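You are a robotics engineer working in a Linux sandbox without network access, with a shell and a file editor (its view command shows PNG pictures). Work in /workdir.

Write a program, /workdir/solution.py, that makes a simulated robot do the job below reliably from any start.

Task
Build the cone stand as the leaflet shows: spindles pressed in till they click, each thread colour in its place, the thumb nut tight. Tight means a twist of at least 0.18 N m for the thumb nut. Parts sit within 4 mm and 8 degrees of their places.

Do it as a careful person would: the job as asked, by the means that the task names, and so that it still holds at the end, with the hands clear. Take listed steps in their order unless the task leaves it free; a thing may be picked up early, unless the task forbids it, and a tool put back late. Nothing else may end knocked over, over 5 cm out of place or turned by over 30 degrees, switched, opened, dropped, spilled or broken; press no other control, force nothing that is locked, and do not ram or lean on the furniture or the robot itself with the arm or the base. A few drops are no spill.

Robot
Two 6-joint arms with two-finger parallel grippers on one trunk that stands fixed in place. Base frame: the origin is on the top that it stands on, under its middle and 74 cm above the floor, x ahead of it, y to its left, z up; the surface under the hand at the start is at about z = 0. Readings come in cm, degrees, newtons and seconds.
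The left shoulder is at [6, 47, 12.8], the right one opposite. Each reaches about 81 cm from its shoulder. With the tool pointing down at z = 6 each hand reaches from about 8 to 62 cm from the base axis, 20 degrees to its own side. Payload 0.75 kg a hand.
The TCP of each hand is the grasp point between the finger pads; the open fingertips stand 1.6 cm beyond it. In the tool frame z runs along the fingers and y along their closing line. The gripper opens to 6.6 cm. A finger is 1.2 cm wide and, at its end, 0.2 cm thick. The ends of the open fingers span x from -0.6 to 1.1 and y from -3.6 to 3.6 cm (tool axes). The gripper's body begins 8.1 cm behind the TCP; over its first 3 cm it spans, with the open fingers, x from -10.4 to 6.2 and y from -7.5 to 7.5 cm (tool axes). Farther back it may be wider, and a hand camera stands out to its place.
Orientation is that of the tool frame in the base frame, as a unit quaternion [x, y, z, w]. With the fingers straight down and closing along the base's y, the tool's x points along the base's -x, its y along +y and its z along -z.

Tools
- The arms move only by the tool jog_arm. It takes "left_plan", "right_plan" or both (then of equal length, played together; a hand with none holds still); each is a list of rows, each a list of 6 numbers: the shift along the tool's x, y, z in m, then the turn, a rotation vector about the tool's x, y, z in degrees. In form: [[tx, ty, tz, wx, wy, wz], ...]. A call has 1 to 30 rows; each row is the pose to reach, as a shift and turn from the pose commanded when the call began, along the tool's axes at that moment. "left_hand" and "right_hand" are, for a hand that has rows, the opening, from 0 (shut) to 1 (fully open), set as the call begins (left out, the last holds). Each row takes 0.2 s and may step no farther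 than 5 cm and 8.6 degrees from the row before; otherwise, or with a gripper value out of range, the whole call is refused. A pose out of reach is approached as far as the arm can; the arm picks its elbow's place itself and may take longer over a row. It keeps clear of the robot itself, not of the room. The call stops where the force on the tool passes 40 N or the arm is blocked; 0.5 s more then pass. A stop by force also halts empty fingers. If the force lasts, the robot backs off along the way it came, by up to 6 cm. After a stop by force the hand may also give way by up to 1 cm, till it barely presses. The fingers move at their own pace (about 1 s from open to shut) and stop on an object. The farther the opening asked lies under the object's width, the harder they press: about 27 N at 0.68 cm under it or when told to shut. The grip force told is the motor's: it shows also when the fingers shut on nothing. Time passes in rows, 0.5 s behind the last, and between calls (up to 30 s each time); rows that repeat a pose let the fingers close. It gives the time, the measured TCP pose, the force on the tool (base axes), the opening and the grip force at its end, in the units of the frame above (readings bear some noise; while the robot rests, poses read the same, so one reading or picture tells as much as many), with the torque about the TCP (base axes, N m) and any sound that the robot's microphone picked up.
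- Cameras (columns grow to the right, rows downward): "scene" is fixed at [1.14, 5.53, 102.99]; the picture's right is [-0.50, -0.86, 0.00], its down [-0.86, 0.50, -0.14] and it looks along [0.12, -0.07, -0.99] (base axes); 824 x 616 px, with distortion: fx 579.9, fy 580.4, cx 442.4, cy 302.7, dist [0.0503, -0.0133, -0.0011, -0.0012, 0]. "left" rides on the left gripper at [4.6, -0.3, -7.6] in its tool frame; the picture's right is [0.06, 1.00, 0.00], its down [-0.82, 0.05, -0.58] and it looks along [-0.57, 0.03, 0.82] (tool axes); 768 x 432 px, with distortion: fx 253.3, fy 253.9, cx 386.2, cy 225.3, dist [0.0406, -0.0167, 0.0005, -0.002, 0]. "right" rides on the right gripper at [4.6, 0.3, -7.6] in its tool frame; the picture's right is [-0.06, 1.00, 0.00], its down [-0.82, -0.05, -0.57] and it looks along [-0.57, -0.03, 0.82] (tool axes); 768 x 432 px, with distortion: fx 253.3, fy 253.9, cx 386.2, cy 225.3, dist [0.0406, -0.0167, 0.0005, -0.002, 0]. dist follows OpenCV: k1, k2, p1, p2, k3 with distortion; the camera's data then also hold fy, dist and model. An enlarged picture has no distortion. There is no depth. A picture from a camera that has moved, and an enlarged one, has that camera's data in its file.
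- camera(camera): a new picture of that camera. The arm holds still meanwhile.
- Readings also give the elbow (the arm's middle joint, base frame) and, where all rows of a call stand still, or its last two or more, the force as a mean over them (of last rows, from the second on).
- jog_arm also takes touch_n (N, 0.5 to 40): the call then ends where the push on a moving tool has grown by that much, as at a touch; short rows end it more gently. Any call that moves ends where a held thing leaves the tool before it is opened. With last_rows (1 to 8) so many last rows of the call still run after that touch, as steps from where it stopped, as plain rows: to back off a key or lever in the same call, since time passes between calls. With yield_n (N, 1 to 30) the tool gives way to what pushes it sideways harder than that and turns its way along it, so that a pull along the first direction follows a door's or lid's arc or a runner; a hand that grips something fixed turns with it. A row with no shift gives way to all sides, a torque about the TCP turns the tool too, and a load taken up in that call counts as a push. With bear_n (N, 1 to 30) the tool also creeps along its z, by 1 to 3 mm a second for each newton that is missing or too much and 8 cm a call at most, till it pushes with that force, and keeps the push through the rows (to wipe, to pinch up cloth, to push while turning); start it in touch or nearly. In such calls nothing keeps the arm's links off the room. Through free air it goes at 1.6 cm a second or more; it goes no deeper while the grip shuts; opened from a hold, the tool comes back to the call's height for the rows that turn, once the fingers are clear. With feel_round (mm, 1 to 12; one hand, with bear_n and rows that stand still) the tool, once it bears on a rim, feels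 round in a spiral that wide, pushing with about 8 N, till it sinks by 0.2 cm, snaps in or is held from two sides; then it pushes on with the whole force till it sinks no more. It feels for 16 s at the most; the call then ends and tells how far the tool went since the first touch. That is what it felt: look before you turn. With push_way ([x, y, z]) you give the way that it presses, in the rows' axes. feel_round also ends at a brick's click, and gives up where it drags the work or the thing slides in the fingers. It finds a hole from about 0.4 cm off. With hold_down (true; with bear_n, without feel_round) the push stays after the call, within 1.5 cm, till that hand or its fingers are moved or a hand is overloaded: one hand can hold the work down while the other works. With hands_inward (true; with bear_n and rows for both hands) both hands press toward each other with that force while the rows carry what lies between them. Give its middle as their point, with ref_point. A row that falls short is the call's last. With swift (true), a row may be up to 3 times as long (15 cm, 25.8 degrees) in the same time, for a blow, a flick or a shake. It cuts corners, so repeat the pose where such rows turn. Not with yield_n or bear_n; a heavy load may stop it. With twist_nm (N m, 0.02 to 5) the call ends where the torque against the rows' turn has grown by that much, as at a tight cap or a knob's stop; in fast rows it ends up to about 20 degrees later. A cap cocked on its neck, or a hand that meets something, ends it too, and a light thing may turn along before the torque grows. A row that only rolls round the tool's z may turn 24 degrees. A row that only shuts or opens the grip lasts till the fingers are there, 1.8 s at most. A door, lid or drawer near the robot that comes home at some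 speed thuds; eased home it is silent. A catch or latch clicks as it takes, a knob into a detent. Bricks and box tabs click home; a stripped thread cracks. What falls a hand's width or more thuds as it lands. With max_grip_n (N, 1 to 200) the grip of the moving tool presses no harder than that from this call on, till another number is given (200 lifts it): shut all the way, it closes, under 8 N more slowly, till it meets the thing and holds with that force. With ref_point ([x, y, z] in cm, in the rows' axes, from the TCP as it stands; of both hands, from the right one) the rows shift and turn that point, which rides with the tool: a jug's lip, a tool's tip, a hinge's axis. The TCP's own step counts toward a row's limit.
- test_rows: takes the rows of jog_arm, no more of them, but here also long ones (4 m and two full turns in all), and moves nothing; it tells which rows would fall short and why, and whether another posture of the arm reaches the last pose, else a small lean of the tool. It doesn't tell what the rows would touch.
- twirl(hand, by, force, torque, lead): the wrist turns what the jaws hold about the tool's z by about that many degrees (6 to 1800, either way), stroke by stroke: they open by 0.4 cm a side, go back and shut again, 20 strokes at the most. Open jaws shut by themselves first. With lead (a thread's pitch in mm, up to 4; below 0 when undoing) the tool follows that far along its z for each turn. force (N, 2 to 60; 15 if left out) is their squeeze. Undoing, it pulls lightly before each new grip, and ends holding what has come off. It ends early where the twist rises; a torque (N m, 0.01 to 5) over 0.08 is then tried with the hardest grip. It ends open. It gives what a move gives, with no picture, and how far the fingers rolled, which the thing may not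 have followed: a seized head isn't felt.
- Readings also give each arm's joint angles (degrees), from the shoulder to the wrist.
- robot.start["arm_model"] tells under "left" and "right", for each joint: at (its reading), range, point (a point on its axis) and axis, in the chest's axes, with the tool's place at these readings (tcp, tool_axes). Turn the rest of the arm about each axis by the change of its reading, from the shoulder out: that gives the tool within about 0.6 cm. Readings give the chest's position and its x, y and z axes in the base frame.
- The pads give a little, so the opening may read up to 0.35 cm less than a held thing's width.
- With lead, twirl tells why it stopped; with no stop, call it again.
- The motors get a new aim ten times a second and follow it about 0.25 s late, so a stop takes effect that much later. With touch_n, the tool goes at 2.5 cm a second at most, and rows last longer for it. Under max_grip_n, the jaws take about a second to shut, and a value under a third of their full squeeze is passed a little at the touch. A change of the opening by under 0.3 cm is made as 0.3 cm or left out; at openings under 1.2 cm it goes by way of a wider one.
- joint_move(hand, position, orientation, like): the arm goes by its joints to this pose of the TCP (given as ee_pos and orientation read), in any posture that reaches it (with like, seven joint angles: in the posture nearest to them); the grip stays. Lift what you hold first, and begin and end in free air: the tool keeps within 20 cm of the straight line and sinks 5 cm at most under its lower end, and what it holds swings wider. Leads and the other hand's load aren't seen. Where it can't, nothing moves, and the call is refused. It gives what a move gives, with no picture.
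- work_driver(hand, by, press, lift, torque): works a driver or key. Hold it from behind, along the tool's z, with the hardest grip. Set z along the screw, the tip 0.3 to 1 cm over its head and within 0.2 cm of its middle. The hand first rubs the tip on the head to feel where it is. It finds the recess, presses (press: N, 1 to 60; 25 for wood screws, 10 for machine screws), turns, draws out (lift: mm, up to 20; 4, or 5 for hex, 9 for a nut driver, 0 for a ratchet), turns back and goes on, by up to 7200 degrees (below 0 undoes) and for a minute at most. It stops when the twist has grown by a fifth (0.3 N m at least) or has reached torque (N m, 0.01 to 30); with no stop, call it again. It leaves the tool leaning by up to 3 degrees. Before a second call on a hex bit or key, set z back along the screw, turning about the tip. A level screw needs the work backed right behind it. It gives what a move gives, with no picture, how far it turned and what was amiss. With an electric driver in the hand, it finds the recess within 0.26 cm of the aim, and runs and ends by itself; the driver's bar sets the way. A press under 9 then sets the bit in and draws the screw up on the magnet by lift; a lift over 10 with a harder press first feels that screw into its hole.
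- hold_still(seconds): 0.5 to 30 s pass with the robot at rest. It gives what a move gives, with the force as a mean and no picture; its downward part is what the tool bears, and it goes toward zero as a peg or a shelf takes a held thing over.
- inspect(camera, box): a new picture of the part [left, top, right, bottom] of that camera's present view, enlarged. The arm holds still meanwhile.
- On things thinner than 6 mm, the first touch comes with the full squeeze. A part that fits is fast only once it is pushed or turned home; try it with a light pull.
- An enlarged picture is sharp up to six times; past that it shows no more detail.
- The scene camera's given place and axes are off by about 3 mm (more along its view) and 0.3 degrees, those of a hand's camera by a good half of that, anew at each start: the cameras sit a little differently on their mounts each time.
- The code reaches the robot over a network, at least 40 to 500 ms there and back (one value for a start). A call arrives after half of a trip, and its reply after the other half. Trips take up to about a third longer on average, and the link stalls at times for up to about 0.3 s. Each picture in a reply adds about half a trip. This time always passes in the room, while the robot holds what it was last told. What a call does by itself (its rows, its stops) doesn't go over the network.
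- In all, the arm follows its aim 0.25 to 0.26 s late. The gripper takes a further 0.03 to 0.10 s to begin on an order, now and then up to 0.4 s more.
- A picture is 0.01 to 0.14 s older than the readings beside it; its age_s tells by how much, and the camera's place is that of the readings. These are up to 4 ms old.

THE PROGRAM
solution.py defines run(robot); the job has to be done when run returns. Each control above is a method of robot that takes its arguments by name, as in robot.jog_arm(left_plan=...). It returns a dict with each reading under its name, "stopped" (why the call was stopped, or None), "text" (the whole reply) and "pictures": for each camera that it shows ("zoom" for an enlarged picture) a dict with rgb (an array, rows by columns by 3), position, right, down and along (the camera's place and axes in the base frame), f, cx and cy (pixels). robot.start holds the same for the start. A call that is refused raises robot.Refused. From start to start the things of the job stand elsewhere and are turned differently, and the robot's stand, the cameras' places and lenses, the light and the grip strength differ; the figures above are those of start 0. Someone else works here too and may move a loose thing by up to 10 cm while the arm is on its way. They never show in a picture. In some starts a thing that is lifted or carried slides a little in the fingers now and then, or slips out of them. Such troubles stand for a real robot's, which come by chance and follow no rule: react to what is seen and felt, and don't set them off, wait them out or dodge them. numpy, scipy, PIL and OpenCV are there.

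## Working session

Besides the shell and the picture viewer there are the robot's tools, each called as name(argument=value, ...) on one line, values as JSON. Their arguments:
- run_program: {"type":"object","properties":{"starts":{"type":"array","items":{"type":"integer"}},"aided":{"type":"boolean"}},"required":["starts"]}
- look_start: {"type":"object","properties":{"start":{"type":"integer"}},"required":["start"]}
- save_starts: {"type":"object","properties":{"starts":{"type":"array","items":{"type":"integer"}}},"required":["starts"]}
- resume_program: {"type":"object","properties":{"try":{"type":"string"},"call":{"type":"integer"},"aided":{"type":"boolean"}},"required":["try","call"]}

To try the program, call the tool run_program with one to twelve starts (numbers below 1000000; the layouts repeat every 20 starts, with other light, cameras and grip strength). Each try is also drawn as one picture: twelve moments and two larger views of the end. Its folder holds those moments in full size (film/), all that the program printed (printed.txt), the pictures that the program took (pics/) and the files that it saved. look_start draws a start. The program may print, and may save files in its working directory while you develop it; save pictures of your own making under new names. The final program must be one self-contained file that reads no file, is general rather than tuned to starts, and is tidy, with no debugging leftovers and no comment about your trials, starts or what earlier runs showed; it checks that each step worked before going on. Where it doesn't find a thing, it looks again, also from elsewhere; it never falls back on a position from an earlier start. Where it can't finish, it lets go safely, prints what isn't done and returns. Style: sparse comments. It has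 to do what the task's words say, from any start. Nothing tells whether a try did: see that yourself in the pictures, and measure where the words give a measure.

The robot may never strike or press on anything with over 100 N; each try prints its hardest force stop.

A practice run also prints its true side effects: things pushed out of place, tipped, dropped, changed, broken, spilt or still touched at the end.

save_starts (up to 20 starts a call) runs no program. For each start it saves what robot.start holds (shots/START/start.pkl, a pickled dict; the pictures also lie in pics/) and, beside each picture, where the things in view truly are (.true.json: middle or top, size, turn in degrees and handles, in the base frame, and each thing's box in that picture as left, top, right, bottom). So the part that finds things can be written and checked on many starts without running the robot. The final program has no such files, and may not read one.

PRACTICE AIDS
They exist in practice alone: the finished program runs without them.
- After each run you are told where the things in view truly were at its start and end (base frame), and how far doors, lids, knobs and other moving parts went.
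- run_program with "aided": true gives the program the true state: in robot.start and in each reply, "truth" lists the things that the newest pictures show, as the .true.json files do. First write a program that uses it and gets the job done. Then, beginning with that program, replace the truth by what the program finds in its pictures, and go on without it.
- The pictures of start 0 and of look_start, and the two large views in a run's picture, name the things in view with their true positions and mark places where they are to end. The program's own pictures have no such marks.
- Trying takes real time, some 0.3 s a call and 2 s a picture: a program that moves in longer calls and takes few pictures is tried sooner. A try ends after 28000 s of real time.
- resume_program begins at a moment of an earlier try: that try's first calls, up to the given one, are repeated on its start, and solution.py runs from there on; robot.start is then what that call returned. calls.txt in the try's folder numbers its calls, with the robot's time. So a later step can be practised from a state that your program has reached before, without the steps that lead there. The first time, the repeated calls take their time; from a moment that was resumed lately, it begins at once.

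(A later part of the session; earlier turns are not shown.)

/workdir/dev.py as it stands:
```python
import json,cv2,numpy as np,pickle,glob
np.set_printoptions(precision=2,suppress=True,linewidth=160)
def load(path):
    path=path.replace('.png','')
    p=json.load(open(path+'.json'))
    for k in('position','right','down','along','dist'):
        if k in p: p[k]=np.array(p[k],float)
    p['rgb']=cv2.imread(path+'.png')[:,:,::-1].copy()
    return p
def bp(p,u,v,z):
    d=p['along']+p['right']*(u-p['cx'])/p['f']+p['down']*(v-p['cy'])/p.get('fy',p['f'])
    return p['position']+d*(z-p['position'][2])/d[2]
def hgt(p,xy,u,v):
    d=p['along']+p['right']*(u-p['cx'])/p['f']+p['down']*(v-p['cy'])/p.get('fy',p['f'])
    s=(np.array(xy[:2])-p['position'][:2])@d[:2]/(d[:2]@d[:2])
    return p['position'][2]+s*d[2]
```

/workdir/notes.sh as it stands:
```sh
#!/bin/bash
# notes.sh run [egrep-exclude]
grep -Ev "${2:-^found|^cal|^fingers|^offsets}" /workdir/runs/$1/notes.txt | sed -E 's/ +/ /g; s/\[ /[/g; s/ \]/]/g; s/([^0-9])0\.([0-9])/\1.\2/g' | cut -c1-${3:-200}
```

```bash
cd /workdir && for s in 14 19; do echo == $s; ./notes.sh 018_start$s '^found|^cal|^fingers|^offsets|gauge|trim' 200 | grep -v '^ File\|^ *\^' | tail -32; done
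```

```text
== 14
TROUBLE Trouble('the mast is out of reach') call 40
 TRUE trouble cone stand base [30.4, 3.8, 3.3] -88. 0 [.6, 6.0]
refresh mast None None
stopover mast None None
TROUBLE Trouble('the mast is out of reach') call 41
 TRUE trouble cone stand base [30.4, 3.8, 3.3] -88. 0 [.6, 6.0]
refresh mast None None
stopover mast None None
TROUBLE Trouble('the mast is out of reach') call 42
 TRUE trouble cone stand base [30.4, 3.8, 3.3] -88. 0 [.6, 6.0]
refresh mast None None
stopover mast None None
TROUBLE Trouble('the mast is out of reach') call 43
 TRUE trouble cone stand base [30.4, 3.8, 3.3] -88. 0 [.6, 6.0]
CRASH Traceback (most recent call last):
 return how(room, holders[0] if holders else fetch(room, kind, seat), seat)
 ~~~~~^^^^^^^^^^^^^^^^^^
 put_aside(room, room.loose(kind)[0], seat)
 ~~~~~~~~~^^^^^^^^^^^^^^^^^^^^^^^^^^^^^^^^^
 raise Trouble('the %s is out of reach' % thing.name)
<run_path>.Trouble: the mast is out of reach

During handling of the above exception, another exception occurred:

Traceback (most recent call last):
AssertionError

== 19
right_contact_force: [1.3, .3, .7]
right_ft_torque: [-.01, .09, .04]
right_finger_gap: 3.59
right_grasp_force: .1
right_joint angles: [12.1, -25.6, .0, 105.2, -.4, 85.5, .2]
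right_elbow: [-1.4, -48.61, 42.39]
left joints allow a turn about the tool's z of: [160.0, -190.0]
chest position: [-.01, -.01, 12.8]
chest axes: [[1.0, .0, .0], [.0, 1.0, .0], [.0, .0, 1.0]]
stopped in row 6 (left hand): the held thing left the tool; the commanded pose is now the measured one
TROUBLE Trouble('the left arm did not get there: stopped in row 6 (left hand): the held thing left the tool; the commanded pose is now the measured one') call 107
 TRUE trouble cone stand base [33.2, -2.7, 3.3] -92. 0 [.6, 6.0]
TROUBLE Lost('the guide bar is not where it was') call 107
 TRUE trouble thread guide bar [20.2, -7.1, 1.2] 92. 0 [.6, 1.8]
CRASH Traceback (most recent call last):
 recover(room, trouble)
 ~~~~~~~^^^^^^^^^^^^^^^
 check_hold(arm)
 ~~~~~~~~~~^^^^^
 raise Lost(thing)
<run_path>.Lost: the guide bar is not where it was

During handling of the above exception, another exception occurred:

Traceback (most recent call last):
AssertionError
```

```bash
cd /workdir && ./notes.sh 018_start14 '^cal|^fingers|^offsets|gauge|trim' 160 | head -24; echo == 19; ./notes.sh 018_start19 '^found|^cal|^fingers|^offsets|gauge|trim|^left_|^right_|^chest|^time' 200 | head -40;  echo == 1; ./notes.sh 018_start1 '^found|^cal|^fingers|^offsets|gauge|trim|^left_|^right_|^chest|^time' 160 | grep -v '^ File\|^ *[~^]' | head -120
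```

```text
found base .88 [30.29 3.83 2.97] 1.79
found leaflet .96 [56.56 .17 13.05] .11
found red cone .79 [29.23 -15.2 5.14] .2
found blue cone .75 [38.68 -29.64 5.23] -.02
found guide bar .98 [16.24 3.53 1.06] -178.2
found foam pad .9 [27.62 22.36 .94] 0.
found cone holder .93 [13.29 -17.23 2.8] .02
found cone holder .92 [19.06 -16.19 2.78] .04
found thumb nut .93 [36.03 19.71 1.35] -0.
found spindle block .74 [17.85 26.11 1.94] 1.7
found foam pad 1. [31.22 30.13 .84] -0.
found foam pad .87 [40.03 36.67 .75] -.02
found mast .77 [34.97 -41.85 1.9] 3.5
found yellow cone .87 [41.63 -14.42 5.42] -.02
found cone holder .68 [15.22 -30.43 3.] .08
missing []
STATE ready call 39
refresh mast None None
stopover mast None None
TROUBLE Trouble('the mast is out of reach') call 40
 TRUE trouble cone stand base [30.4, 3.8, 3.3] -88. 0 [.6, 6.0]
refresh mast None None
stopover mast None None
TROUBLE Trouble('the mast is out of reach') call 41
== 19
missing []
STATE ready call 25
plan mast right 7.85 2.7 tilt 50. at [0. 0. 13.5] [41.3 34.3 89.06 46.85 36.72 -89.68]
locate mast .76 [.82 .82] moved [.23 .12 .03] z 2.01 free 89.88 [-0. -.19 .11]
grip mast 1.32 1.4 [-.22 -.14 .08] 32.9
watch 2.37
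lined mast [.84 .85] [.1 .04 .12] [-.24 .47 .02] release 0.
 sunk -.92 [.05 -.1] Fz -1.7
 is in .89 -.97 [-.01 .1] 1.84
 sunk -3.43 [.01 0.] Fz 2.1
SEATED mast .84 [-.03 .01 0.] [-1.08 .93 -1.76]
 TRUE square mast [37.8, -2.8, 14.2] -92. 0 [2.6, 25.7]
STATE astdone call 57
plan guide bar right 6.6 4.8 tilt 42. at [0. 0. 1.21] [65.83 40.38 78.73 34.63 81. -132.7]
explore [1.19 .52]
 explored 23 4
locate guide bar .8 [.88 .88] moved [-.28 -.58 -.19] z .45 free 1.44 [.07 -.01 .04]
grip guide bar 2.5 2.6 [-.21 .12 .09] 32.9
watch 5.81
TROUBLE Lost('the base is not where it was') call 74
 TRUE trouble cone stand base [33.2, -2.7, 3.3] -92. 0 [.6, 6.0]
again base 2 1 [np.float64(.85), np.float64(.76)] [32.42 -2.58 3.25]
watch 3.81
lined guide bar [0. .51 .92] [-.17 -.77 .38] [-4.75 .38 -2.89] release 0.
TROUBLE Unfit('the guide bar cannot be fitted as it is held') call 81
 TRUE trouble cone stand base [33.2, -2.7, 3.3] -92. 0 [.6, 6.0]
explore [1.98 1.65]
 explored 34 5
 sunk .39 [-.03 -.05] Fz 1.7
 sunk .08 [.04 -.04] Fz 10.6
stopover guide bar [9. 24. 1.2] 60.
plan guide bar left 4.78 3.1 tilt 10. at [-6.4 -2.8 1.05] [-71.23 41.02 67.35 -1.21 62.61 18.03]
locate guide bar .89 [.98 .96] moved [.04 .74 .05] z .65 free .89 [.01 .01 -.02]
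grip guide bar 1.7 1.8 [-.02 .07 -.02] 33.2
 !! left call 107 stopped in row 6 (left hand): the held thing left the tool; the commanded pose is now the measured one
travel time: 220.7
left joints allow a turn about the tool's z of: [160.0, -190.0]
stopped in row 6 (left hand): the held thing left the tool; the commanded pose is now the measured one
TROUBLE Trouble('the left arm did not get there: stopped in row 6 (left hand): the held thing left the tool; the commanded pose is now the measured one') call 107
 TRUE trouble cone stand base [33.2, -2.7, 3.3] -92. 0 [.6, 6.0]
== 1
missing []
STATE ready call 23
plan mast right 5.7 3.6 tilt 50. at [0. 0. 13.5] [34.52 30.62 94.98 50.68 43.05 -89.37]
locate mast .75 [.73 .78] moved [-.1 -0. -0.] z 1.88 free 92.07 [.01 .25 .42]
grip mast 1.34 1.4 [-.15 -.09 .05] 24.6
watch 2.37
lined mast [.79 .75] [-.28 .07 .22] [-.79 -1.61 -.37] release 0.
 sunk -1.01 [.02 -.07] Fz -.2
 is in .82 -1.04 [-.1 -.02] 1.37
 sunk -3.4 [0. .17] Fz 5.8
SEATED mast .81 [-.03 -.01 .01] [-.45 -.15 .11]
 TRUE square mast [35.8, -7.2, 14.2] -90. 0 [2.6, 25.7]
STATE astdone call 55
plan guide bar right 3. 4.8 tilt 28. at [0. 0. 1.17] [65.47 26.66 97.29 25.75 71.42 -124.8]
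explore [.98 3.]
 explored 11 4
locate guide bar .85 [.94 .94] moved [-.2 .02 .01] z .57 free .5 [.03 -.01 .02]
grip guide bar 2.51 2.6 [.09 .01 .07] 24.8
watch 3.66
lined guide bar [0. .83 .93] [.17 .84 .19] [.8 .16 -1.31] release 0.
 sunk .05 [.04 .05] Fz 7.2
 sunk -1.17 [-0. .01] Fz -2.5
 is in .93 -1.26 [-.06 .1] 2.41
 sunk .18 [-.03 -.1] Fz .4
 sunk .05 [.04 .03] Fz -1.3
 sunk .06 [.1 -.03] Fz 2.8
 sunk .03 [-.02 .12] Fz 2.4
 sunk .05 [-.06 -.2] Fz 5.8
 sunk .05 [.06 .01] Fz 3.3
 sunk .06 [-.08 .07] Fz 3.1
watch 6.31
lined guide bar [0. .85 .88] [-.25 -.34 -.09] [-.53 -.72 .14] release 0.
 sunk -.85 [-.03 -.03] Fz 1.7
 is in .94 -.86 [-.04 .12] .62
 sunk .1 [.1 0.] Fz 6.7
 sunk .08 [-.01 .17] Fz 3.3
 sunk .11 [-.05 -.07] Fz 2.3
 sunk .11 [.11 -.01] Fz 1.1
 sunk .09 [-.08 .01] Fz .3
 sunk .1 [.1 .01] Fz 1.2
 sunk .1 [.04 .07] Fz 2.1
watch 3.02
lined guide bar [0. .78 .94] [.01 .11 -.24] [-.18 -.72 -.2] release 0.
 sunk .14 [.03 -.1] Fz 1.8
 sunk .15 [.06 -.08] Fz .4
 sunk .12 [-.04 .06] Fz 2.1
watch 6.69
lined guide bar [0. .78 .95] [-.17 .35 .01] [.87 .37 .23] release 0.
 sunk .26 [.01 -.11] Fz 5.1
 sunk .24 [.12 .04] Fz 12.9
 sunk .27 [-.07 -.01] Fz 10.3
watch 2.42
lined guide bar [0. .78 .96] [.03 .29 -.1] [.57 -0. -.1] release 0.
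 sunk .33 [.05 -.02] Fz 5.5
 sunk .28 [.04 .06] Fz 13.9
 sunk .3 [-0. -.1] Fz 22.
watch 5.33
lined guide bar [0. .53 .96] [.63 .28 -.56] [.11 -.96 -.25] release 0.
 sunk .41 [.08 -.04] Fz 5.7
 sunk .35 [-.15 .1] Fz 10.9
 sunk .39 [.05 -.16] Fz 16.6
watch 2.57
lined guide bar [0. .92 .95] [.18 -.03 .11] [.38 -.56 2.09] release 0.
 sunk .31 [.01 .02] Fz 6.4
 sunk .34 [-.19 -.24] Fz 14.1
 sunk .26 [.21 -.08] Fz 19.6
TROUBLE Unfit('the guide bar does not go in') call 282
 TRUE trouble cone stand base [31.2, -7.2, 3.3] -90. 0 [.6, 6.0]
TROUBLE Trouble('there is no place for the guide bar') call 283
 TRUE trouble cone stand base [31.2, -7.2, 3.3] -90. 0 [.6, 6.0]
watch 3.64
lined guide bar [0. .74 .94] [-.29 -.36 .72] [-.29 3.07 .86] release 0.
 sunk .1 [.03 -.04] Fz 2.9
 sunk .1 [-.07 -.01] Fz 1.2
 sunk .09 [.05 -.01] Fz 5.7
watch 6.44
lined guide bar [0. .7 .96] [.07 -.05 -.41] [-.14 -.87 .33] release 0.
 sunk .32 [.08 -.05] Fz 8.2
 sunk .27 [-.03 .02] Fz 14.4
 sunk .29 [.07 -.06] Fz 17.2
watch 3.17
lined guide bar [0. .71 .96] [.1 .3 .04] [.29 .27 -.36] release 0.
 sunk .39 [-.03 -.05] Fz 4.7
 sunk .37 [-.01 -.13] Fz 11.5
 sunk .36 [.09 -.02] Fz 16.1
watch 5.29
TROUBLE Lost('the base is not where it was') call 345
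 TRUE trouble cone stand base [31.2, -7.2, 3.3] -90. 0 [.6, 6.0]
refresh cone holder .87 [-3.89 7.81 -.01]
again base 2 1 [np.float64(.91), np.float64(.79)] [31.09 -6.97 3.25]
watch 3.27
TROUBLE Lost('the base is not where it was') call 352
 TRUE trouble cone stand base [31.2, -7.2, 3.3] -90. 0 [.6, 6.0]
CRASH Traceback (most recent call last):
 return how(room, holders[0] if holders else fetch(room, kind, seat), seat)
 insertion = enter(room, arm, seat, [(seat.entry, .5), (TENON - SHAFT, .5)])
 insertion = line_up(room, arm, seat, attempt % 2)
 shares = measure(room, arm, seat, watched)
 raise Lost(room.base)
<run_path>.Lost: the base is not where it was

During handling of the above exception, another exception occurred:

Traceback (most recent call last):
AssertionError
```

```bash
cd /workdir && ls runs/018_start1 | head -80 | tr '\n' ' '; grep -n "gauge" runs/018_start1/notes.txt | sed -n 9,22p | sed -E 's/ +/ /g; s/\[ /[/g; s/ \]/]/g; s/([^0-9])0\.([0-9])/\1.\2/g' | cut -c1-260; cat mont.py
```

```text
cal.pkl calls.txt f001_mast_0.jpg f002_gaugemast_0.jpg f002_gaugemast_1.jpg f003_gaugemast_0.jpg f003_gaugemast_1.jpg f004_gaugemast_0.jpg f004_gaugemast_1.jpg f005_guidebar_0.jpg f006_gaugeguidebar_0.jpg f006_gaugeguidebar_1.jpg f007_gaugeguidebar_0.jpg f007_gaugeguidebar_1.jpg f008_gaugeguidebar_0.jpg f008_gaugeguidebar_1.jpg f009_gaugeguidebar_0.jpg f009_gaugeguidebar_1.jpg f010_gaugeguidebar_0.jpg f010_gaugeguidebar_1.jpg f011_gaugeguidebar_0.jpg f011_gaugeguidebar_1.jpg f012_gaugeguidebar_0.jpg f012_gaugeguidebar_1.jpg f013_gaugeguidebar_0.jpg f013_gaugeguidebar_1.jpg f014_gaugeguidebar_0.jpg f014_gaugeguidebar_1.jpg f015_gaugeguidebar_0.jpg f015_gaugeguidebar_1.jpg f016_gaugeguidebar_0.jpg f016_gaugeguidebar_1.jpg f017_gaugeguidebar_0.jpg f017_gaugeguidebar_1.jpg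 f018_gaugeguidebar_0.jpg f018_gaugeguidebar_1.jpg f019_gaugeguidebar_0.jpg f019_gaugeguidebar_1.jpg film film.png moves.pkl notes.txt pics printed.txt solution.py state_astdone.pkl state_ready.pkl 63: gauge base [-.02 .01 0. 0. -0. .01] mast [-0. 0. .04 .31 .25 .09] bar [.02 .01 -.06 .03 .55 -.02] ight [-.01 -.02 .11 .02 -.54 .03] left [.07 .07 .06 .04 -.15 -.17] 0/0 0/0 0/0 35/38 46/48 97/99
64: gauge base [-0. 0. 0. -0. -0. 0.] mast [-0. 0. 0. -0. 0. -0.] bar [0. 0. 0. .01 .05 -.02] ight [-0. -0. 0. .01 -.05 -0.] left [.01 0. 0. .02 0. -.04] 0/0 0/0 0/0 35/35 40/45 91/96
74: gauge base [-.01 0. -0. -0. -0. -.02] mast [-0. 0. -.01 -.41 -.15 -.58] bar [0. -0. .02 -.05 -.16 .01] ight [.01 -.05 -.08 -.12 -.35 .05] left [.05 .14 .01 .11 .02 -.28] 0/0 0/0 0/0 73/80 51/51 57/61
75: gauge base [-0. -0. -0. -0. -0. -0.] mast [-0. -0. -0. -.02 -.01 -.05] bar [0. 0. -.01 .01 -0. -.02] ight [-0. -0. -0. -.01 -.04 -0.] left [0. 0. -.01 .02 .01 -.02] 0/0 0/0 0/0 68/80 48/51 49/59
78: gauge base [-.01 -0. 0. 0. -0. -.01] mast [-0. -0. .01 .31 .01 -.14] bar [.01 -0. -.03 -.01 .33 -.03] ight [-.01 .03 0. .05 -.13 -.06] left [.01 .03 .03 .03 0. -.03] 0/0 0/0 0/0 43/44 51/51 57/60
79: gauge base [-0. -0. 0. 0. -0. 0.] mast [-0. -0. 0. .01 -0. .03] bar [0. -0. -0. .02 .06 .02] ight [.01 -0. .01 .01 -.01 -.01] left [0. 0. -0. .01 .01 0.] 0/0 0/0 0/0 39/43 45/50 57/59
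89: gauge base [-.01 -.01 -0. 0. 0. -.03] mast [-0. -0. -.02 .23 .13 -.45] bar [-.01 -.01 .03 .05 -.43 .05] ight [-.04 0. -.1 -.03 -.21 .21] left [.08 .09 -.02 -.19 -.03 -.22] 0/0 0/0 0/0 67/76 50/50 49/52
90: gauge base [-0. 0. 0. -0. -0. -.01] mast [-0. 0. .01 -.06 -0. -.17] bar [0. 0. -0. 0. .05 -.04] ight [-0. -.01 .01 -.01 -.02 -.01] left [.01 -0. .01 -0. 0. -.01] 0/0 0/0 0/0 65/83 47/51 47/49
96: gauge base [-.02 -.02 -0. 0. -0. .01] mast [-0. -0. -.03 .61 -.42 .59] bar [0. -0. -0. .12 -.03 -.04] ight [-.01 0. -.1 .02 -.06 -.01] left [.02 .16 -.1 -.07 -.06 0.] 0/0 0/0 0/0 76/81 50/51 46/49
97: gauge base [-0. 0. 0. -0. 0. 0.] mast [-0. 0. 0. -0. .05 -0.] bar [0. 0. -0. 0. -.02 -.03] ight [-.01 -0. .01 0. -.02 -.01] left [0. 0. .01 -.02 -.01 .03] 0/0 0/0 0/0 62/80 46/50 46/47
103: gauge base [-0. -.01 -0. 0. -0. .01] mast [-0. -0. -.02 .34 -.22 .37] bar [0. -.01 -0. .06 -.01 .02] ight [-.02 -0. -.02 -.03 .03 -.05] left [-.02 -.01 -.08 .12 -.04 .03] 0/0 0/0 0/0 67/77 49/49 44/44
104: gauge base [-0. -0. -0. 0. 0. -0.] mast [-0. -0. -0. .04 .03 -.04] bar [-0. 0. -0. -0. -.05 -.03] ight [-.01 .01 -0. -.01 -.01 -.01] left [-0. -0. -0. -0. -0. .01] 0/0 0/0 0/0 60/77 46/49 43/44
110: gauge base [.07 -.01 -0. 0. 0. -.02] mast [.01 -0. -.05 .66 .68 -.36] bar [.01 -.01 -.01 .01 -.04 -.02] ight [.17 -.06 -.14 -.07 .02 -.1] left [-.03 -.09 -.18 .45 .03 -.37] 0/0 0/0 0/0 48/63 48/49 88/90
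111: gauge base [0. -0. -0. -0. 0. 0.] mast [0. -0. -0. -.08 .32 .1] bar [-0. -0. 0. -.02 -.07 .02] ight [-0. .01 -0. -.01 -.01 .01] left [-0. 0. -.01 -.07 -0. .1] 0/0 0/0 0/0 42/80 44/49 89/90
import sys,cv2,numpy as np
# usage: mont.py out cols width files...
out,cols,w=sys.argv[1],int(sys.argv[2]),int(sys.argv[3])
ims=[]
for f in sys.argv[4:]:
    i=cv2.imread(f)
    if i is None: continue
    i=cv2.resize(i,(w,int(i.shape[0]*w/i.shape[1])),interpolation=cv2.INTER_AREA)
    cv2.putText(i,'/'.join(f.split('/')[-3:]).replace('/pics/',' ').replace('/film/',' ').replace('.png',''),(3,14),0,0.45,(0,0,255),1)
    ims.append(i)
h=max(i.shape[0] for i in ims)
ims=[np.pad(i,((0,h-i.shape[0]),(0,0),(0,0))) for i in ims]
while len(ims)%cols: ims.append(np.zeros_like(ims[0]))
cv2.imwrite(out,np.vstack([np.hstack(ims[k:k+cols]) for k in range(0,len(ims),cols)]))
```

```bash
cd /workdir && d=runs/018_start1; python3 mont.py view/a.png 2 768 $d/f006*_0.jpg $d/f006*_1.jpg $d/f007*_0.jpg $d/f007*_1.jpg $d/f013*_0.jpg $d/f013*_1.jpg
```

```text
(no output)
```

View /workdir/view/a.png

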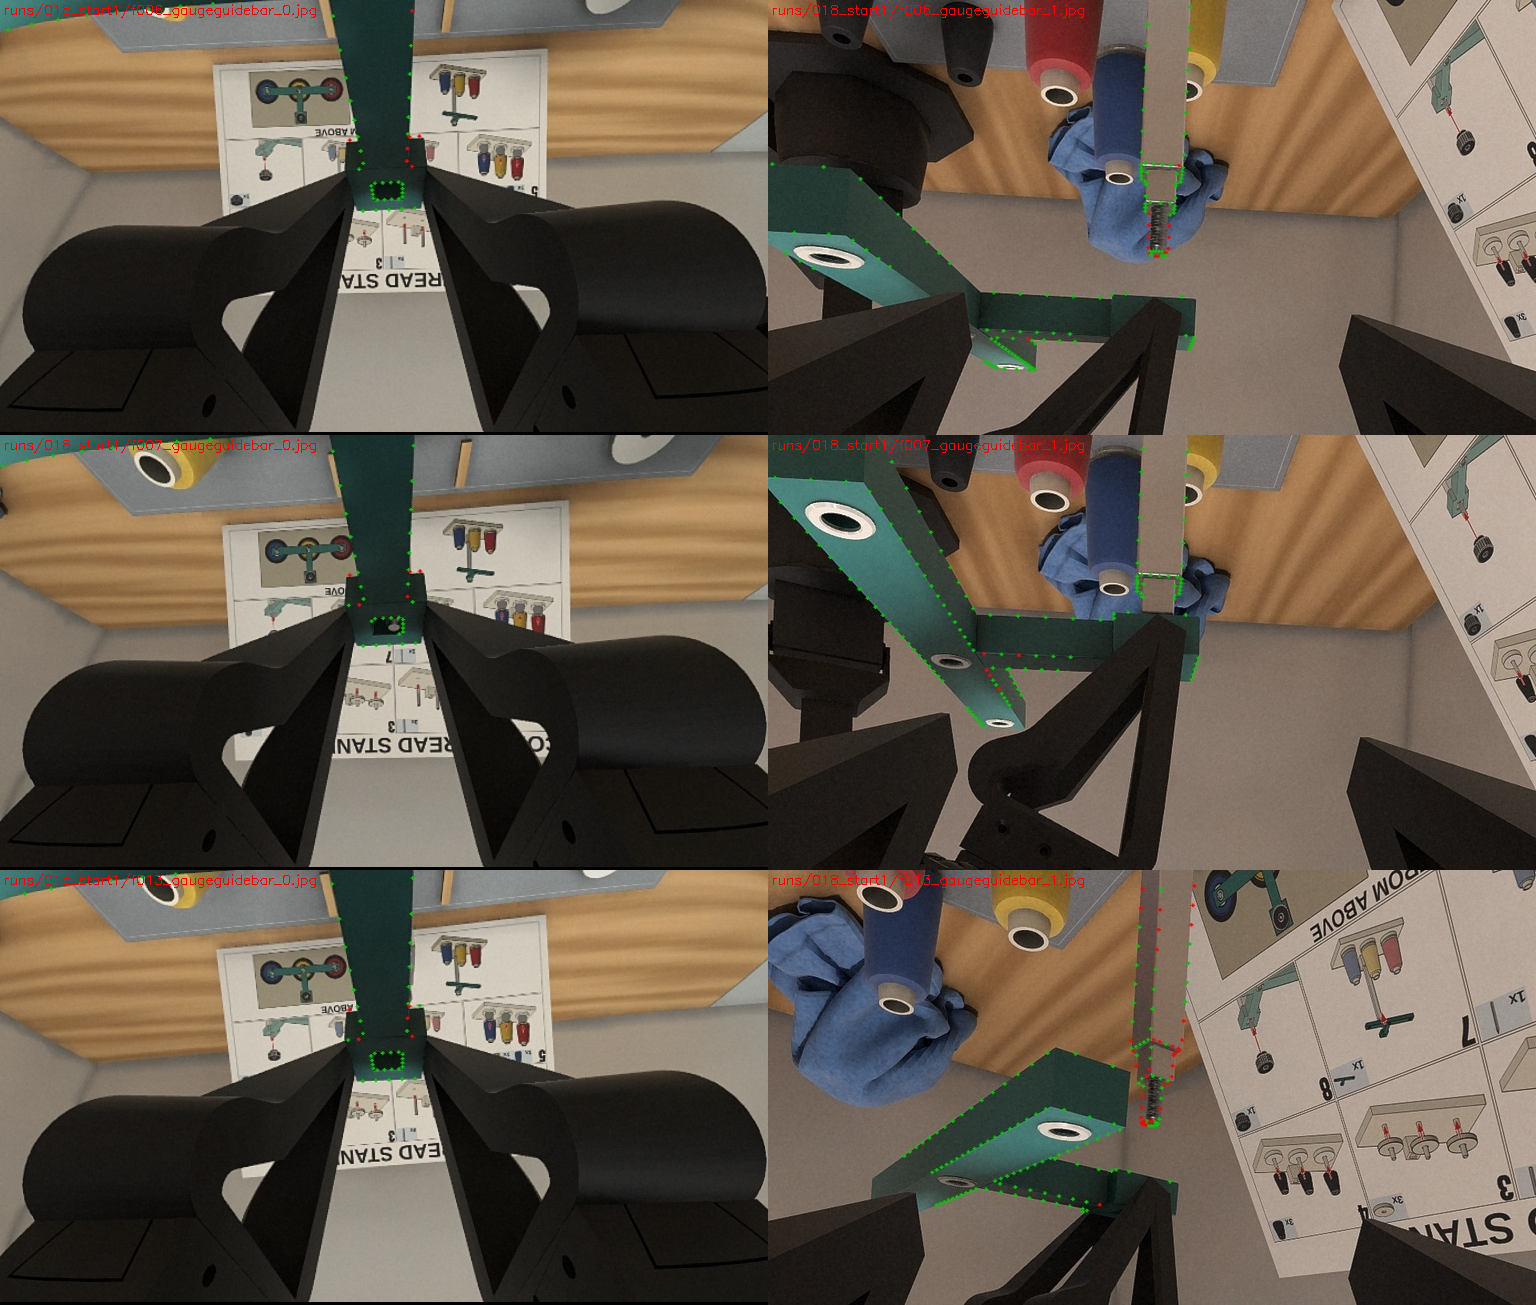

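```bash
cd /workdir && ls runs/018_start14/pics | head -30 | tr '\n' ' '; ls runs/018_start19/*.jpg | tr '\n' ' '; d=runs/018_start19; python3 mont.py view/a.png 2 700 $d/f006*_0.jpg $d/f006*_1.jpg $(ls runs/018_start14/pics/*scene.png | head -2); grep -n "gauge" runs/018_start19/notes.txt | sed -n 7,10p | sed -E 's/ +/ /g; s/\[ /[/g; s/ \]/]/g; s/([^0-9])0\.([0-9])/\1.\2/g' | cut -c1-260
```

```text
000_left.json 000_left.png 000_right.json 000_right.png 000_scene.json 000_scene.png 004_scene.json 004_scene.png 007_left.json 007_left.png 009_left.json 009_left.png 012_left.json 012_left.png 014_left.json 014_left.png 017_left.json 017_left.png 021_right.json 021_right.png 023_right.json 023_right.png 026_right.json 026_right.png 028_right.json 028_right.png 031_right.json 031_right.png 035_left.json 035_left.png runs/018_start19/f001_mast_0.jpg runs/018_start19/f002_gaugemast_0.jpg runs/018_start19/f002_gaugemast_1.jpg runs/018_start19/f003_gaugemast_0.jpg runs/018_start19/f003_gaugemast_1.jpg runs/018_start19/f004_gaugemast_0.jpg runs/018_start19/f004_gaugemast_1.jpg runs/018_start19/f005_guidebar_0.jpg runs/018_start19/f006_gaugeguidebar_0.jpg runs/018_start19/f006_gaugeguidebar_1.jpg runs/018_start19/f007_gaugeguidebar_0.jpg runs/018_start19/f007_gaugeguidebar_1.jpg runs/018_start19/f008_guidebar_0.jpg 61: gauge base [-.1 -.02 -0. -0. 0. .01] mast [-.01 -0. -.05 -1.21 .42 .74] bar [.13 -.02 -.28 -.59 1.67 -.43] ight [-.51 .05 .11 -.04 -1.2 .55] left [-.07 .17 -.07 -.57 .23 -.02] 0/0 0/0 0/0 20/42 52/54 74/97
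62: gauge base [-0. .01 -0. -0. -0. 0.] mast [-0. 0. -.02 -.12 -.14 .03] bar [.01 .01 -.02 -.23 .23 .01] ight [-.05 -.14 -0. -.25 -.02 -.08] left [-0. .05 -.07 .18 -.17 .02] 0/0 0/0 0/0 14/42 47/51 76/93
67: gauge base [-.01 .07 0. -0. -0. -.13] mast [-0. .01 .02 -1.34 -.42 -4.61] bar [.01 0. 0. .15 -.08 0.] ight [-.14 -.39 .05 -.36 -.58 .1] left [.11 -.08 .1 .05 -.6 -.57] 0/0 0/0 0/0 64/82 51/51 37/39
68: gauge base [-.01 -.01 -0. 0. -0. -.01] mast [-0. -0. -0. .19 -.01 -.05] bar [0. -0. -0. .06 .02 -.01] ight [-.04 .02 .01 -.03 -.06 0.] left [-0. .01 -.01 -.02 -.03 .04] 0/0 0/0 5/11 42/82 48/51 40/45
```

View /workdir/view/a.png

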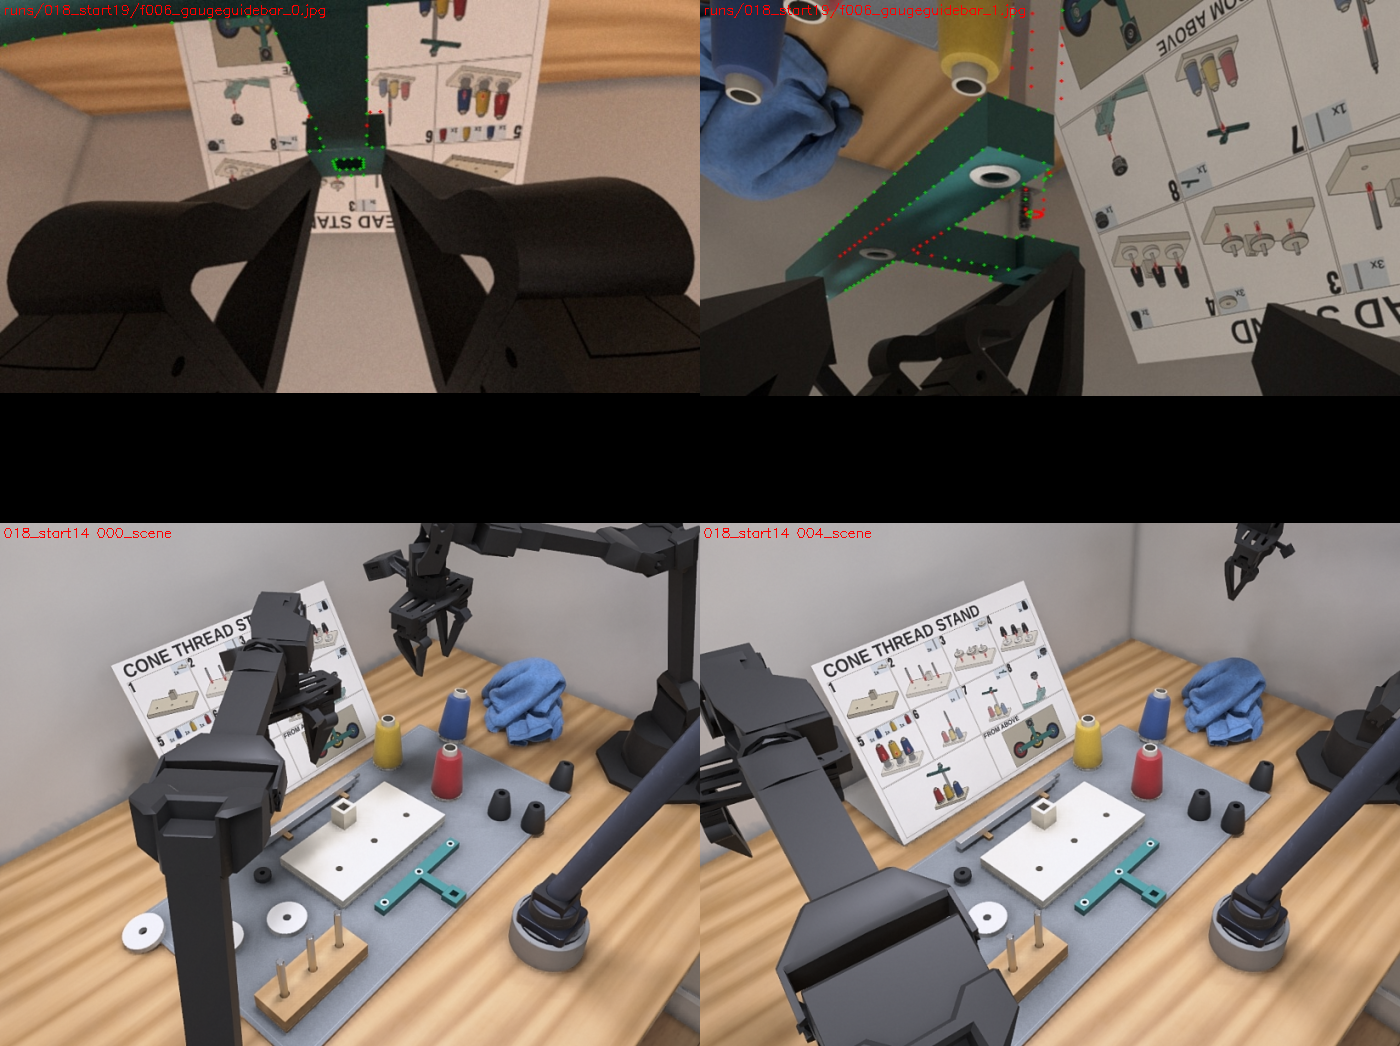

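```bash
cd /workdir && ls runs/018_start1/pics | sed -n 40,70p | tr '\n' ' '; ls runs/018_start17/*.jpg | tail -42 | xargs -n1 basename | tr '\n' ' '; ls shots | tr '\n' ' '; cat lib.py; cat t6.py | head -40
```

```text
069_right.png 070_zoom.json 070_zoom.png 072_scene.json 072_scene.png 079_right.json 079_right.png 089_right.json 089_right.png 090_zoom.json 090_zoom.png 107_right.json 107_right.png 108_zoom.json 108_zoom.png 161_right.json 161_right.png 162_zoom.json 162_zoom.png 170_right.json 170_right.png 171_zoom.json 171_zoom.png 220_right.json 220_right.png 221_zoom.json 221_zoom.png 241_right.json 241_right.png 242_zoom.json 242_zoom.png f004_gaugemast_1.jpg f005_guidebar_0.jpg f006_guidebar_0.jpg f007_gaugeguidebar_0.jpg f007_gaugeguidebar_1.jpg f008_gaugeguidebar_0.jpg f008_gaugeguidebar_1.jpg f009_gaugeguidebar_0.jpg f009_gaugeguidebar_1.jpg f010_gaugeguidebar_0.jpg f010_gaugeguidebar_1.jpg f011_thumbnut_0.jpg f012_gaugethumbnut_0.jpg f012_gaugethumbnut_1.jpg f013_gaugethumbnut_0.jpg f013_gaugethumbnut_1.jpg f014_gaugethumbnut_0.jpg f014_gaugethumbnut_1.jpg f015_gaugethumbnut_0.jpg f015_gaugethumbnut_1.jpg f016_gaugethumbnut_0.jpg f016_gaugethumbnut_1.jpg f017_gaugethumbnut_0.jpg f017_gaugethumbnut_1.jpg f018_gaugethumbnut_0.jpg f018_gaugethumbnut_1.jpg f019_gaugethumbnut_0.jpg f019_gaugethumbnut_1.jpg f020_gaugethumbnut_0.jpg f020_gaugethumbnut_1.jpg f021_gaugethumbnut_0.jpg f021_gaugethumbnut_1.jpg f022_gaugethumbnut_0.jpg f022_gaugethumbnut_1.jpg f023_gaugethumbnut_0.jpg f023_gaugethumbnut_1.jpg f024_gaugethumbnut_0.jpg f024_gaugethumbnut_1.jpg f025_gaugethumbnut_0.jpg f025_gaugethumbnut_1.jpg f026_gaugethumbnut_0.jpg f026_gaugethumbnut_1.jpg 0 1 10 11 12 13 14 15 16 17 18 19 2 3 4 5 6 7 8 9 import glob,json,pickle,time
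from dev import load
for _f in sorted(glob.glob('/workdir/src/[a-y]_*.py'))+['/workdir/src/dev.py']: exec(compile(open(_f).read(),_f,'exec'))
np.set_printoptions(precision=2,suppress=True,linewidth=170)
def truth(i):
    tr=json.load(open(f'shots/{i}/pics/000_scene.true.json')); return tr if isinstance(tr,list) else tr['things']
def records(p):
    o=[]
    with open(p,'rb') as f:
        while True:
            try: o.append(pickle.load(f))
            except EOFError: return o
from lib import *
import lib,os,sys
class F: pass
def screw_on(): pass
lib.screw_on=screw_on
def true_room(st):
    f=F(); f.start=pickle.load(open(f'/workdir/shots/{st}/start.pkl','rb')); room=Room(f)
    for a in room.arms: a.u=a.home
    tr=truth(st); k=0
    for t in tr:
        n,c=t['name'],t['centre']
        K={'cone stand base':BASE,'foam pad':PAD,'cone holder':HOLDER,'thread cone':CONES[k%3],'steel spindle':SPINDLE,'thumb nut':NUT,'square mast':MAST,'thread guide bar':BAR}.get(n)
        if K is None: continue
        k+=n=='thread cone'; R=np.eye(4)
        if K is BASE: R=spin(t['yaw']+90)
        if K is BAR: R=spin(t['yaw']+90)
        if K is MAST: R=spin(90,0)
        room.things.append(Thing(n,K,pose(c)@R@pose(-K.solid.middle)))
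    sp=np.mean([t.T[:3,3] for t in room.all(SPINDLE)],0); room.things.append(Thing('block',BLOCK,pose(sp-.5*UP)))
    m=room.all(MAST)[0].middle; room.things.append(Thing('leaf',LEAFLET,pose((m[0]+5,m[1]-2,0))))
    room.mat=Thing('mat',BOARD,pose((m[0]-13.5,m[1]-.4,0)))
    return room
if __name__=='__main__':
  for st in map(int,sys.argv[1:]):
    room=true_room(st); base=room.base; o=''; t0=time.time(); os.chdir('/tmp/w')
    for name,K,seat,how in steps(room):
        c=plan(room,room.loose(K),seat,20)
        t=c[0] if c else room.loose(K)[0]
        if not c:
            t1=time.time()
            try:
                p=stopover(room,t,seat); o+=' via(%.0f %.0f %.0f;%.1f %.0fs)'%(*put(p.place,K.solid.middle)[:2],heading_of(p.T[:3,0]),DEV.cost,time.time()-t1); t.T=p.T; c=plan(room,[t],seat,20)
            except Trouble: pass
        if K in (MAST,BAR,NUT) or not c or DEV.cost>5: o+=' %s:%s%.0f:%.1f'%(name[-4:],c[1].name[0],angle_of(c[2].T[:3,2],-UP),DEV.cost) if c else ' %s--'%name
        t.T=seat.T; t.carrier=base
    print(st,'%.0fs'%(time.time()-t0),o,flush=True); os.chdir('/workdir')
```

```bash
cd /workdir && cat t6b.py dev.py; python3 - <<'E'
import cv2,numpy as np
a=cv2.imread('runs/018_start1/pics/090_zoom.png'); b=cv2.imread('runs/018_start1/pics/107_right.png')
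g=lambda i:(255*(i/255.)**0.6).astype(np.uint8)
A=cv2.resize(g(a[140:280,330:450]),None,fx=5,fy=5,interpolation=cv2.INTER_CUBIC); B=cv2.resize(g(b[110:250,330:450]),None,fx=5,fy=5,interpolation=cv2.INTER_CUBIC)
c=cv2.imread('runs/018_start17/f012_gaugethumbnut_1.jpg'); d=cv2.imread('runs/018_start17/f012_gaugethumbnut_0.jpg')
cv2.imwrite('view/a.png',np.vstack([np.pad(np.hstack([A,B]),((0,0),(0,336),(0,0))),np.hstack([g(c),g(d)])]))
E
```

```text
from t6 import *
for st in map(int,sys.argv[1:]):
    room=true_room(st); base=room.base; o=''; t0=time.time(); os.chdir('/tmp/w')
    n=0
    for name,K,seat,how in steps(room):
        if n==9:
            for t,s,later in hemmed_in(room,list(steps(room))[9:]):
                t1=time.time(); p=stopover(room,t,s,later)
                o+=' %s via(%.0f %.0f %.0f;%.1f %.0fs)'%(t.name[-4:],*put(p.place,t.kind.solid.middle)[:2],heading_of(p.T[:3,0]),DEV.cost,time.time()-t1) if p else ' %s STUCK'%t.name
                if p: t.T=p.T
        n+=1
        DEV.cost,c=plan(room,room.loose(K),seat,20)
        t=c[0] if c else room.loose(K)[0]
        if K in (MAST,BAR,NUT) or not c or DEV.cost>5: o+=' %s:%s%.0f:%.1f'%(name[-4:],c[1].name[0],angle_of(c[2].T[:3,2],-UP),DEV.cost) if c else ' %s--'%name
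        t.T=seat.T; t.carrier=base
    print(st,'%.0fs'%(time.time()-t0),o,flush=True); os.chdir('/workdir')
import json,cv2,numpy as np,pickle,glob
np.set_printoptions(precision=2,suppress=True,linewidth=160)
def load(path):
    path=path.replace('.png','')
    p=json.load(open(path+'.json'))
    for k in('position','right','down','along','dist'):
        if k in p: p[k]=np.array(p[k],float)
    p['rgb']=cv2.imread(path+'.png')[:,:,::-1].copy()
    return p
def bp(p,u,v,z):
    d=p['along']+p['right']*(u-p['cx'])/p['f']+p['down']*(v-p['cy'])/p.get('fy',p['f'])
    return p['position']+d*(z-p['position'][2])/d[2]
def hgt(p,xy,u,v):
    d=p['along']+p['right']*(u-p['cx'])/p['f']+p['down']*(v-p['cy'])/p.get('fy',p['f'])
    s=(np.array(xy[:2])-p['position'][:2])@d[:2]/(d[:2]@d[:2])
    return p['position'][2]+s*d[2]Traceback (most recent call last):
  File "<stdin>", line 6, in <module>
    return _nx.concatenate(arrs, 1, dtype=dtype, casting=casting)
           ~~~~~~~~~~~~~~~^^^^^^^^^^^^^^^^^^^^^^^^^^^^^^^^^^^^^^^
ValueError: all the input array dimensions except for the concatenation axis must match exactly, but along dimension 0, the array at index 0 has size 435 and the array at index 1 has size 432
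```

View /workdir/view/a.png

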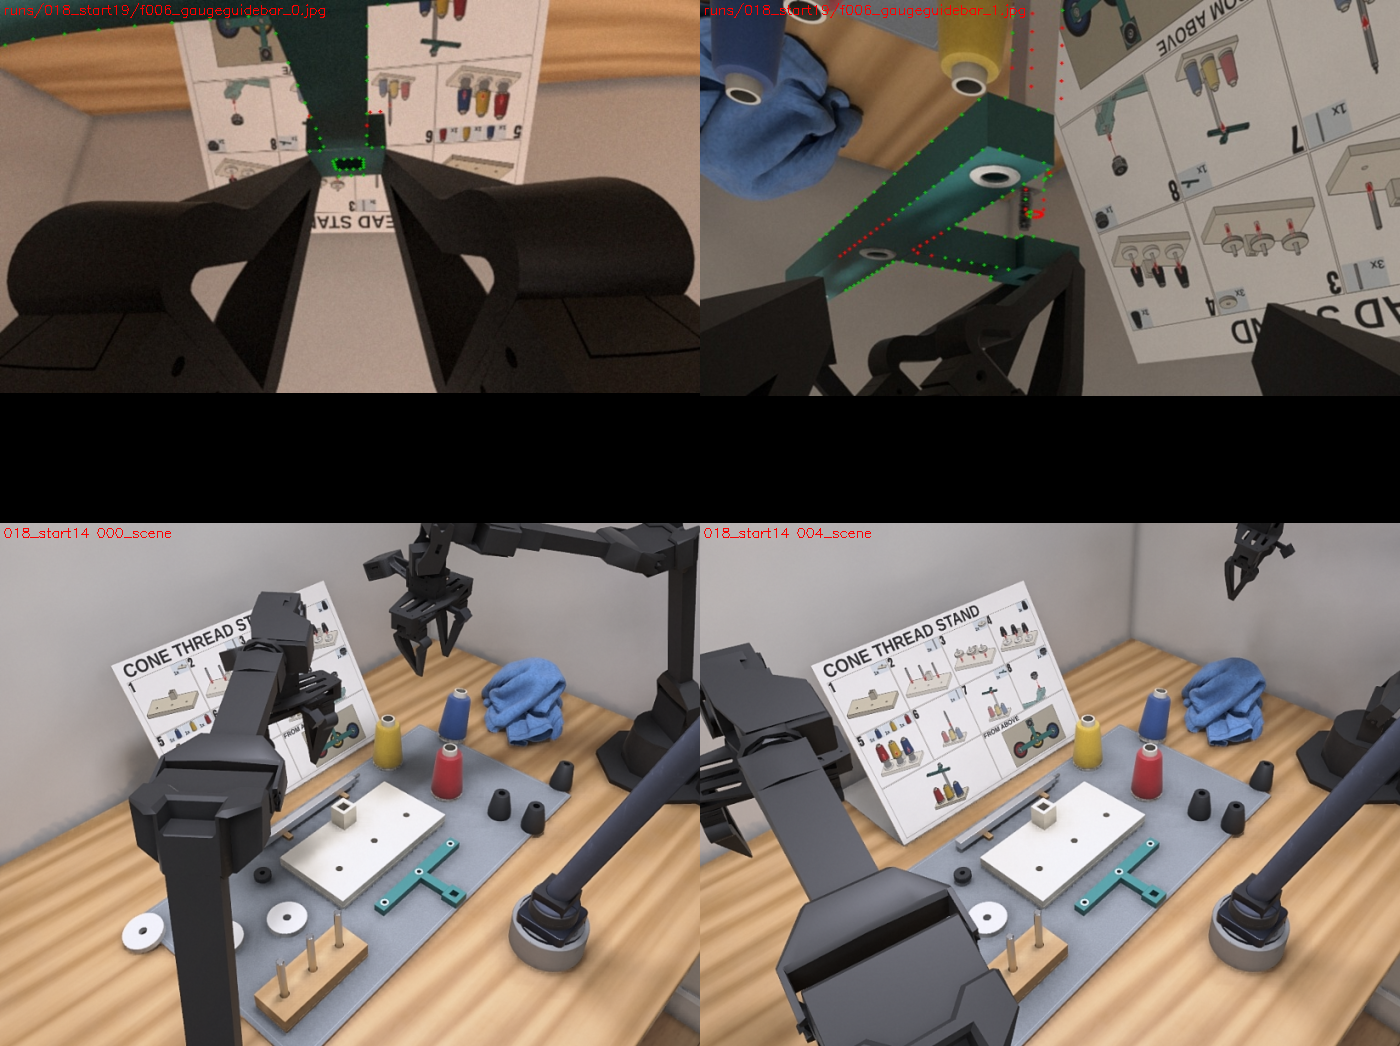

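```bash
cd /workdir && python3 - <<'E'
import cv2,numpy as np
a=cv2.imread('runs/018_start1/pics/090_zoom.png'); b=cv2.imread('runs/018_start1/pics/107_right.png')
g=lambda i:(255*(i/255.)**0.6).astype(np.uint8)
A=cv2.resize(g(a[150:270,340:440]),None,fx=5,fy=5,interpolation=cv2.INTER_CUBIC); B=cv2.resize(g(b[120:240,340:440]),None,fx=5,fy=5,interpolation=cv2.INTER_CUBIC)
c=cv2.imread('runs/018_start17/f012_gaugethumbnut_1.jpg')
C=cv2.resize(g(c[90:330,284:484]),(500,600),interpolation=cv2.INTER_CUBIC)
cv2.imwrite('view/a.png',np.hstack([A,B,C]))
E
```

```text
(no output)
```

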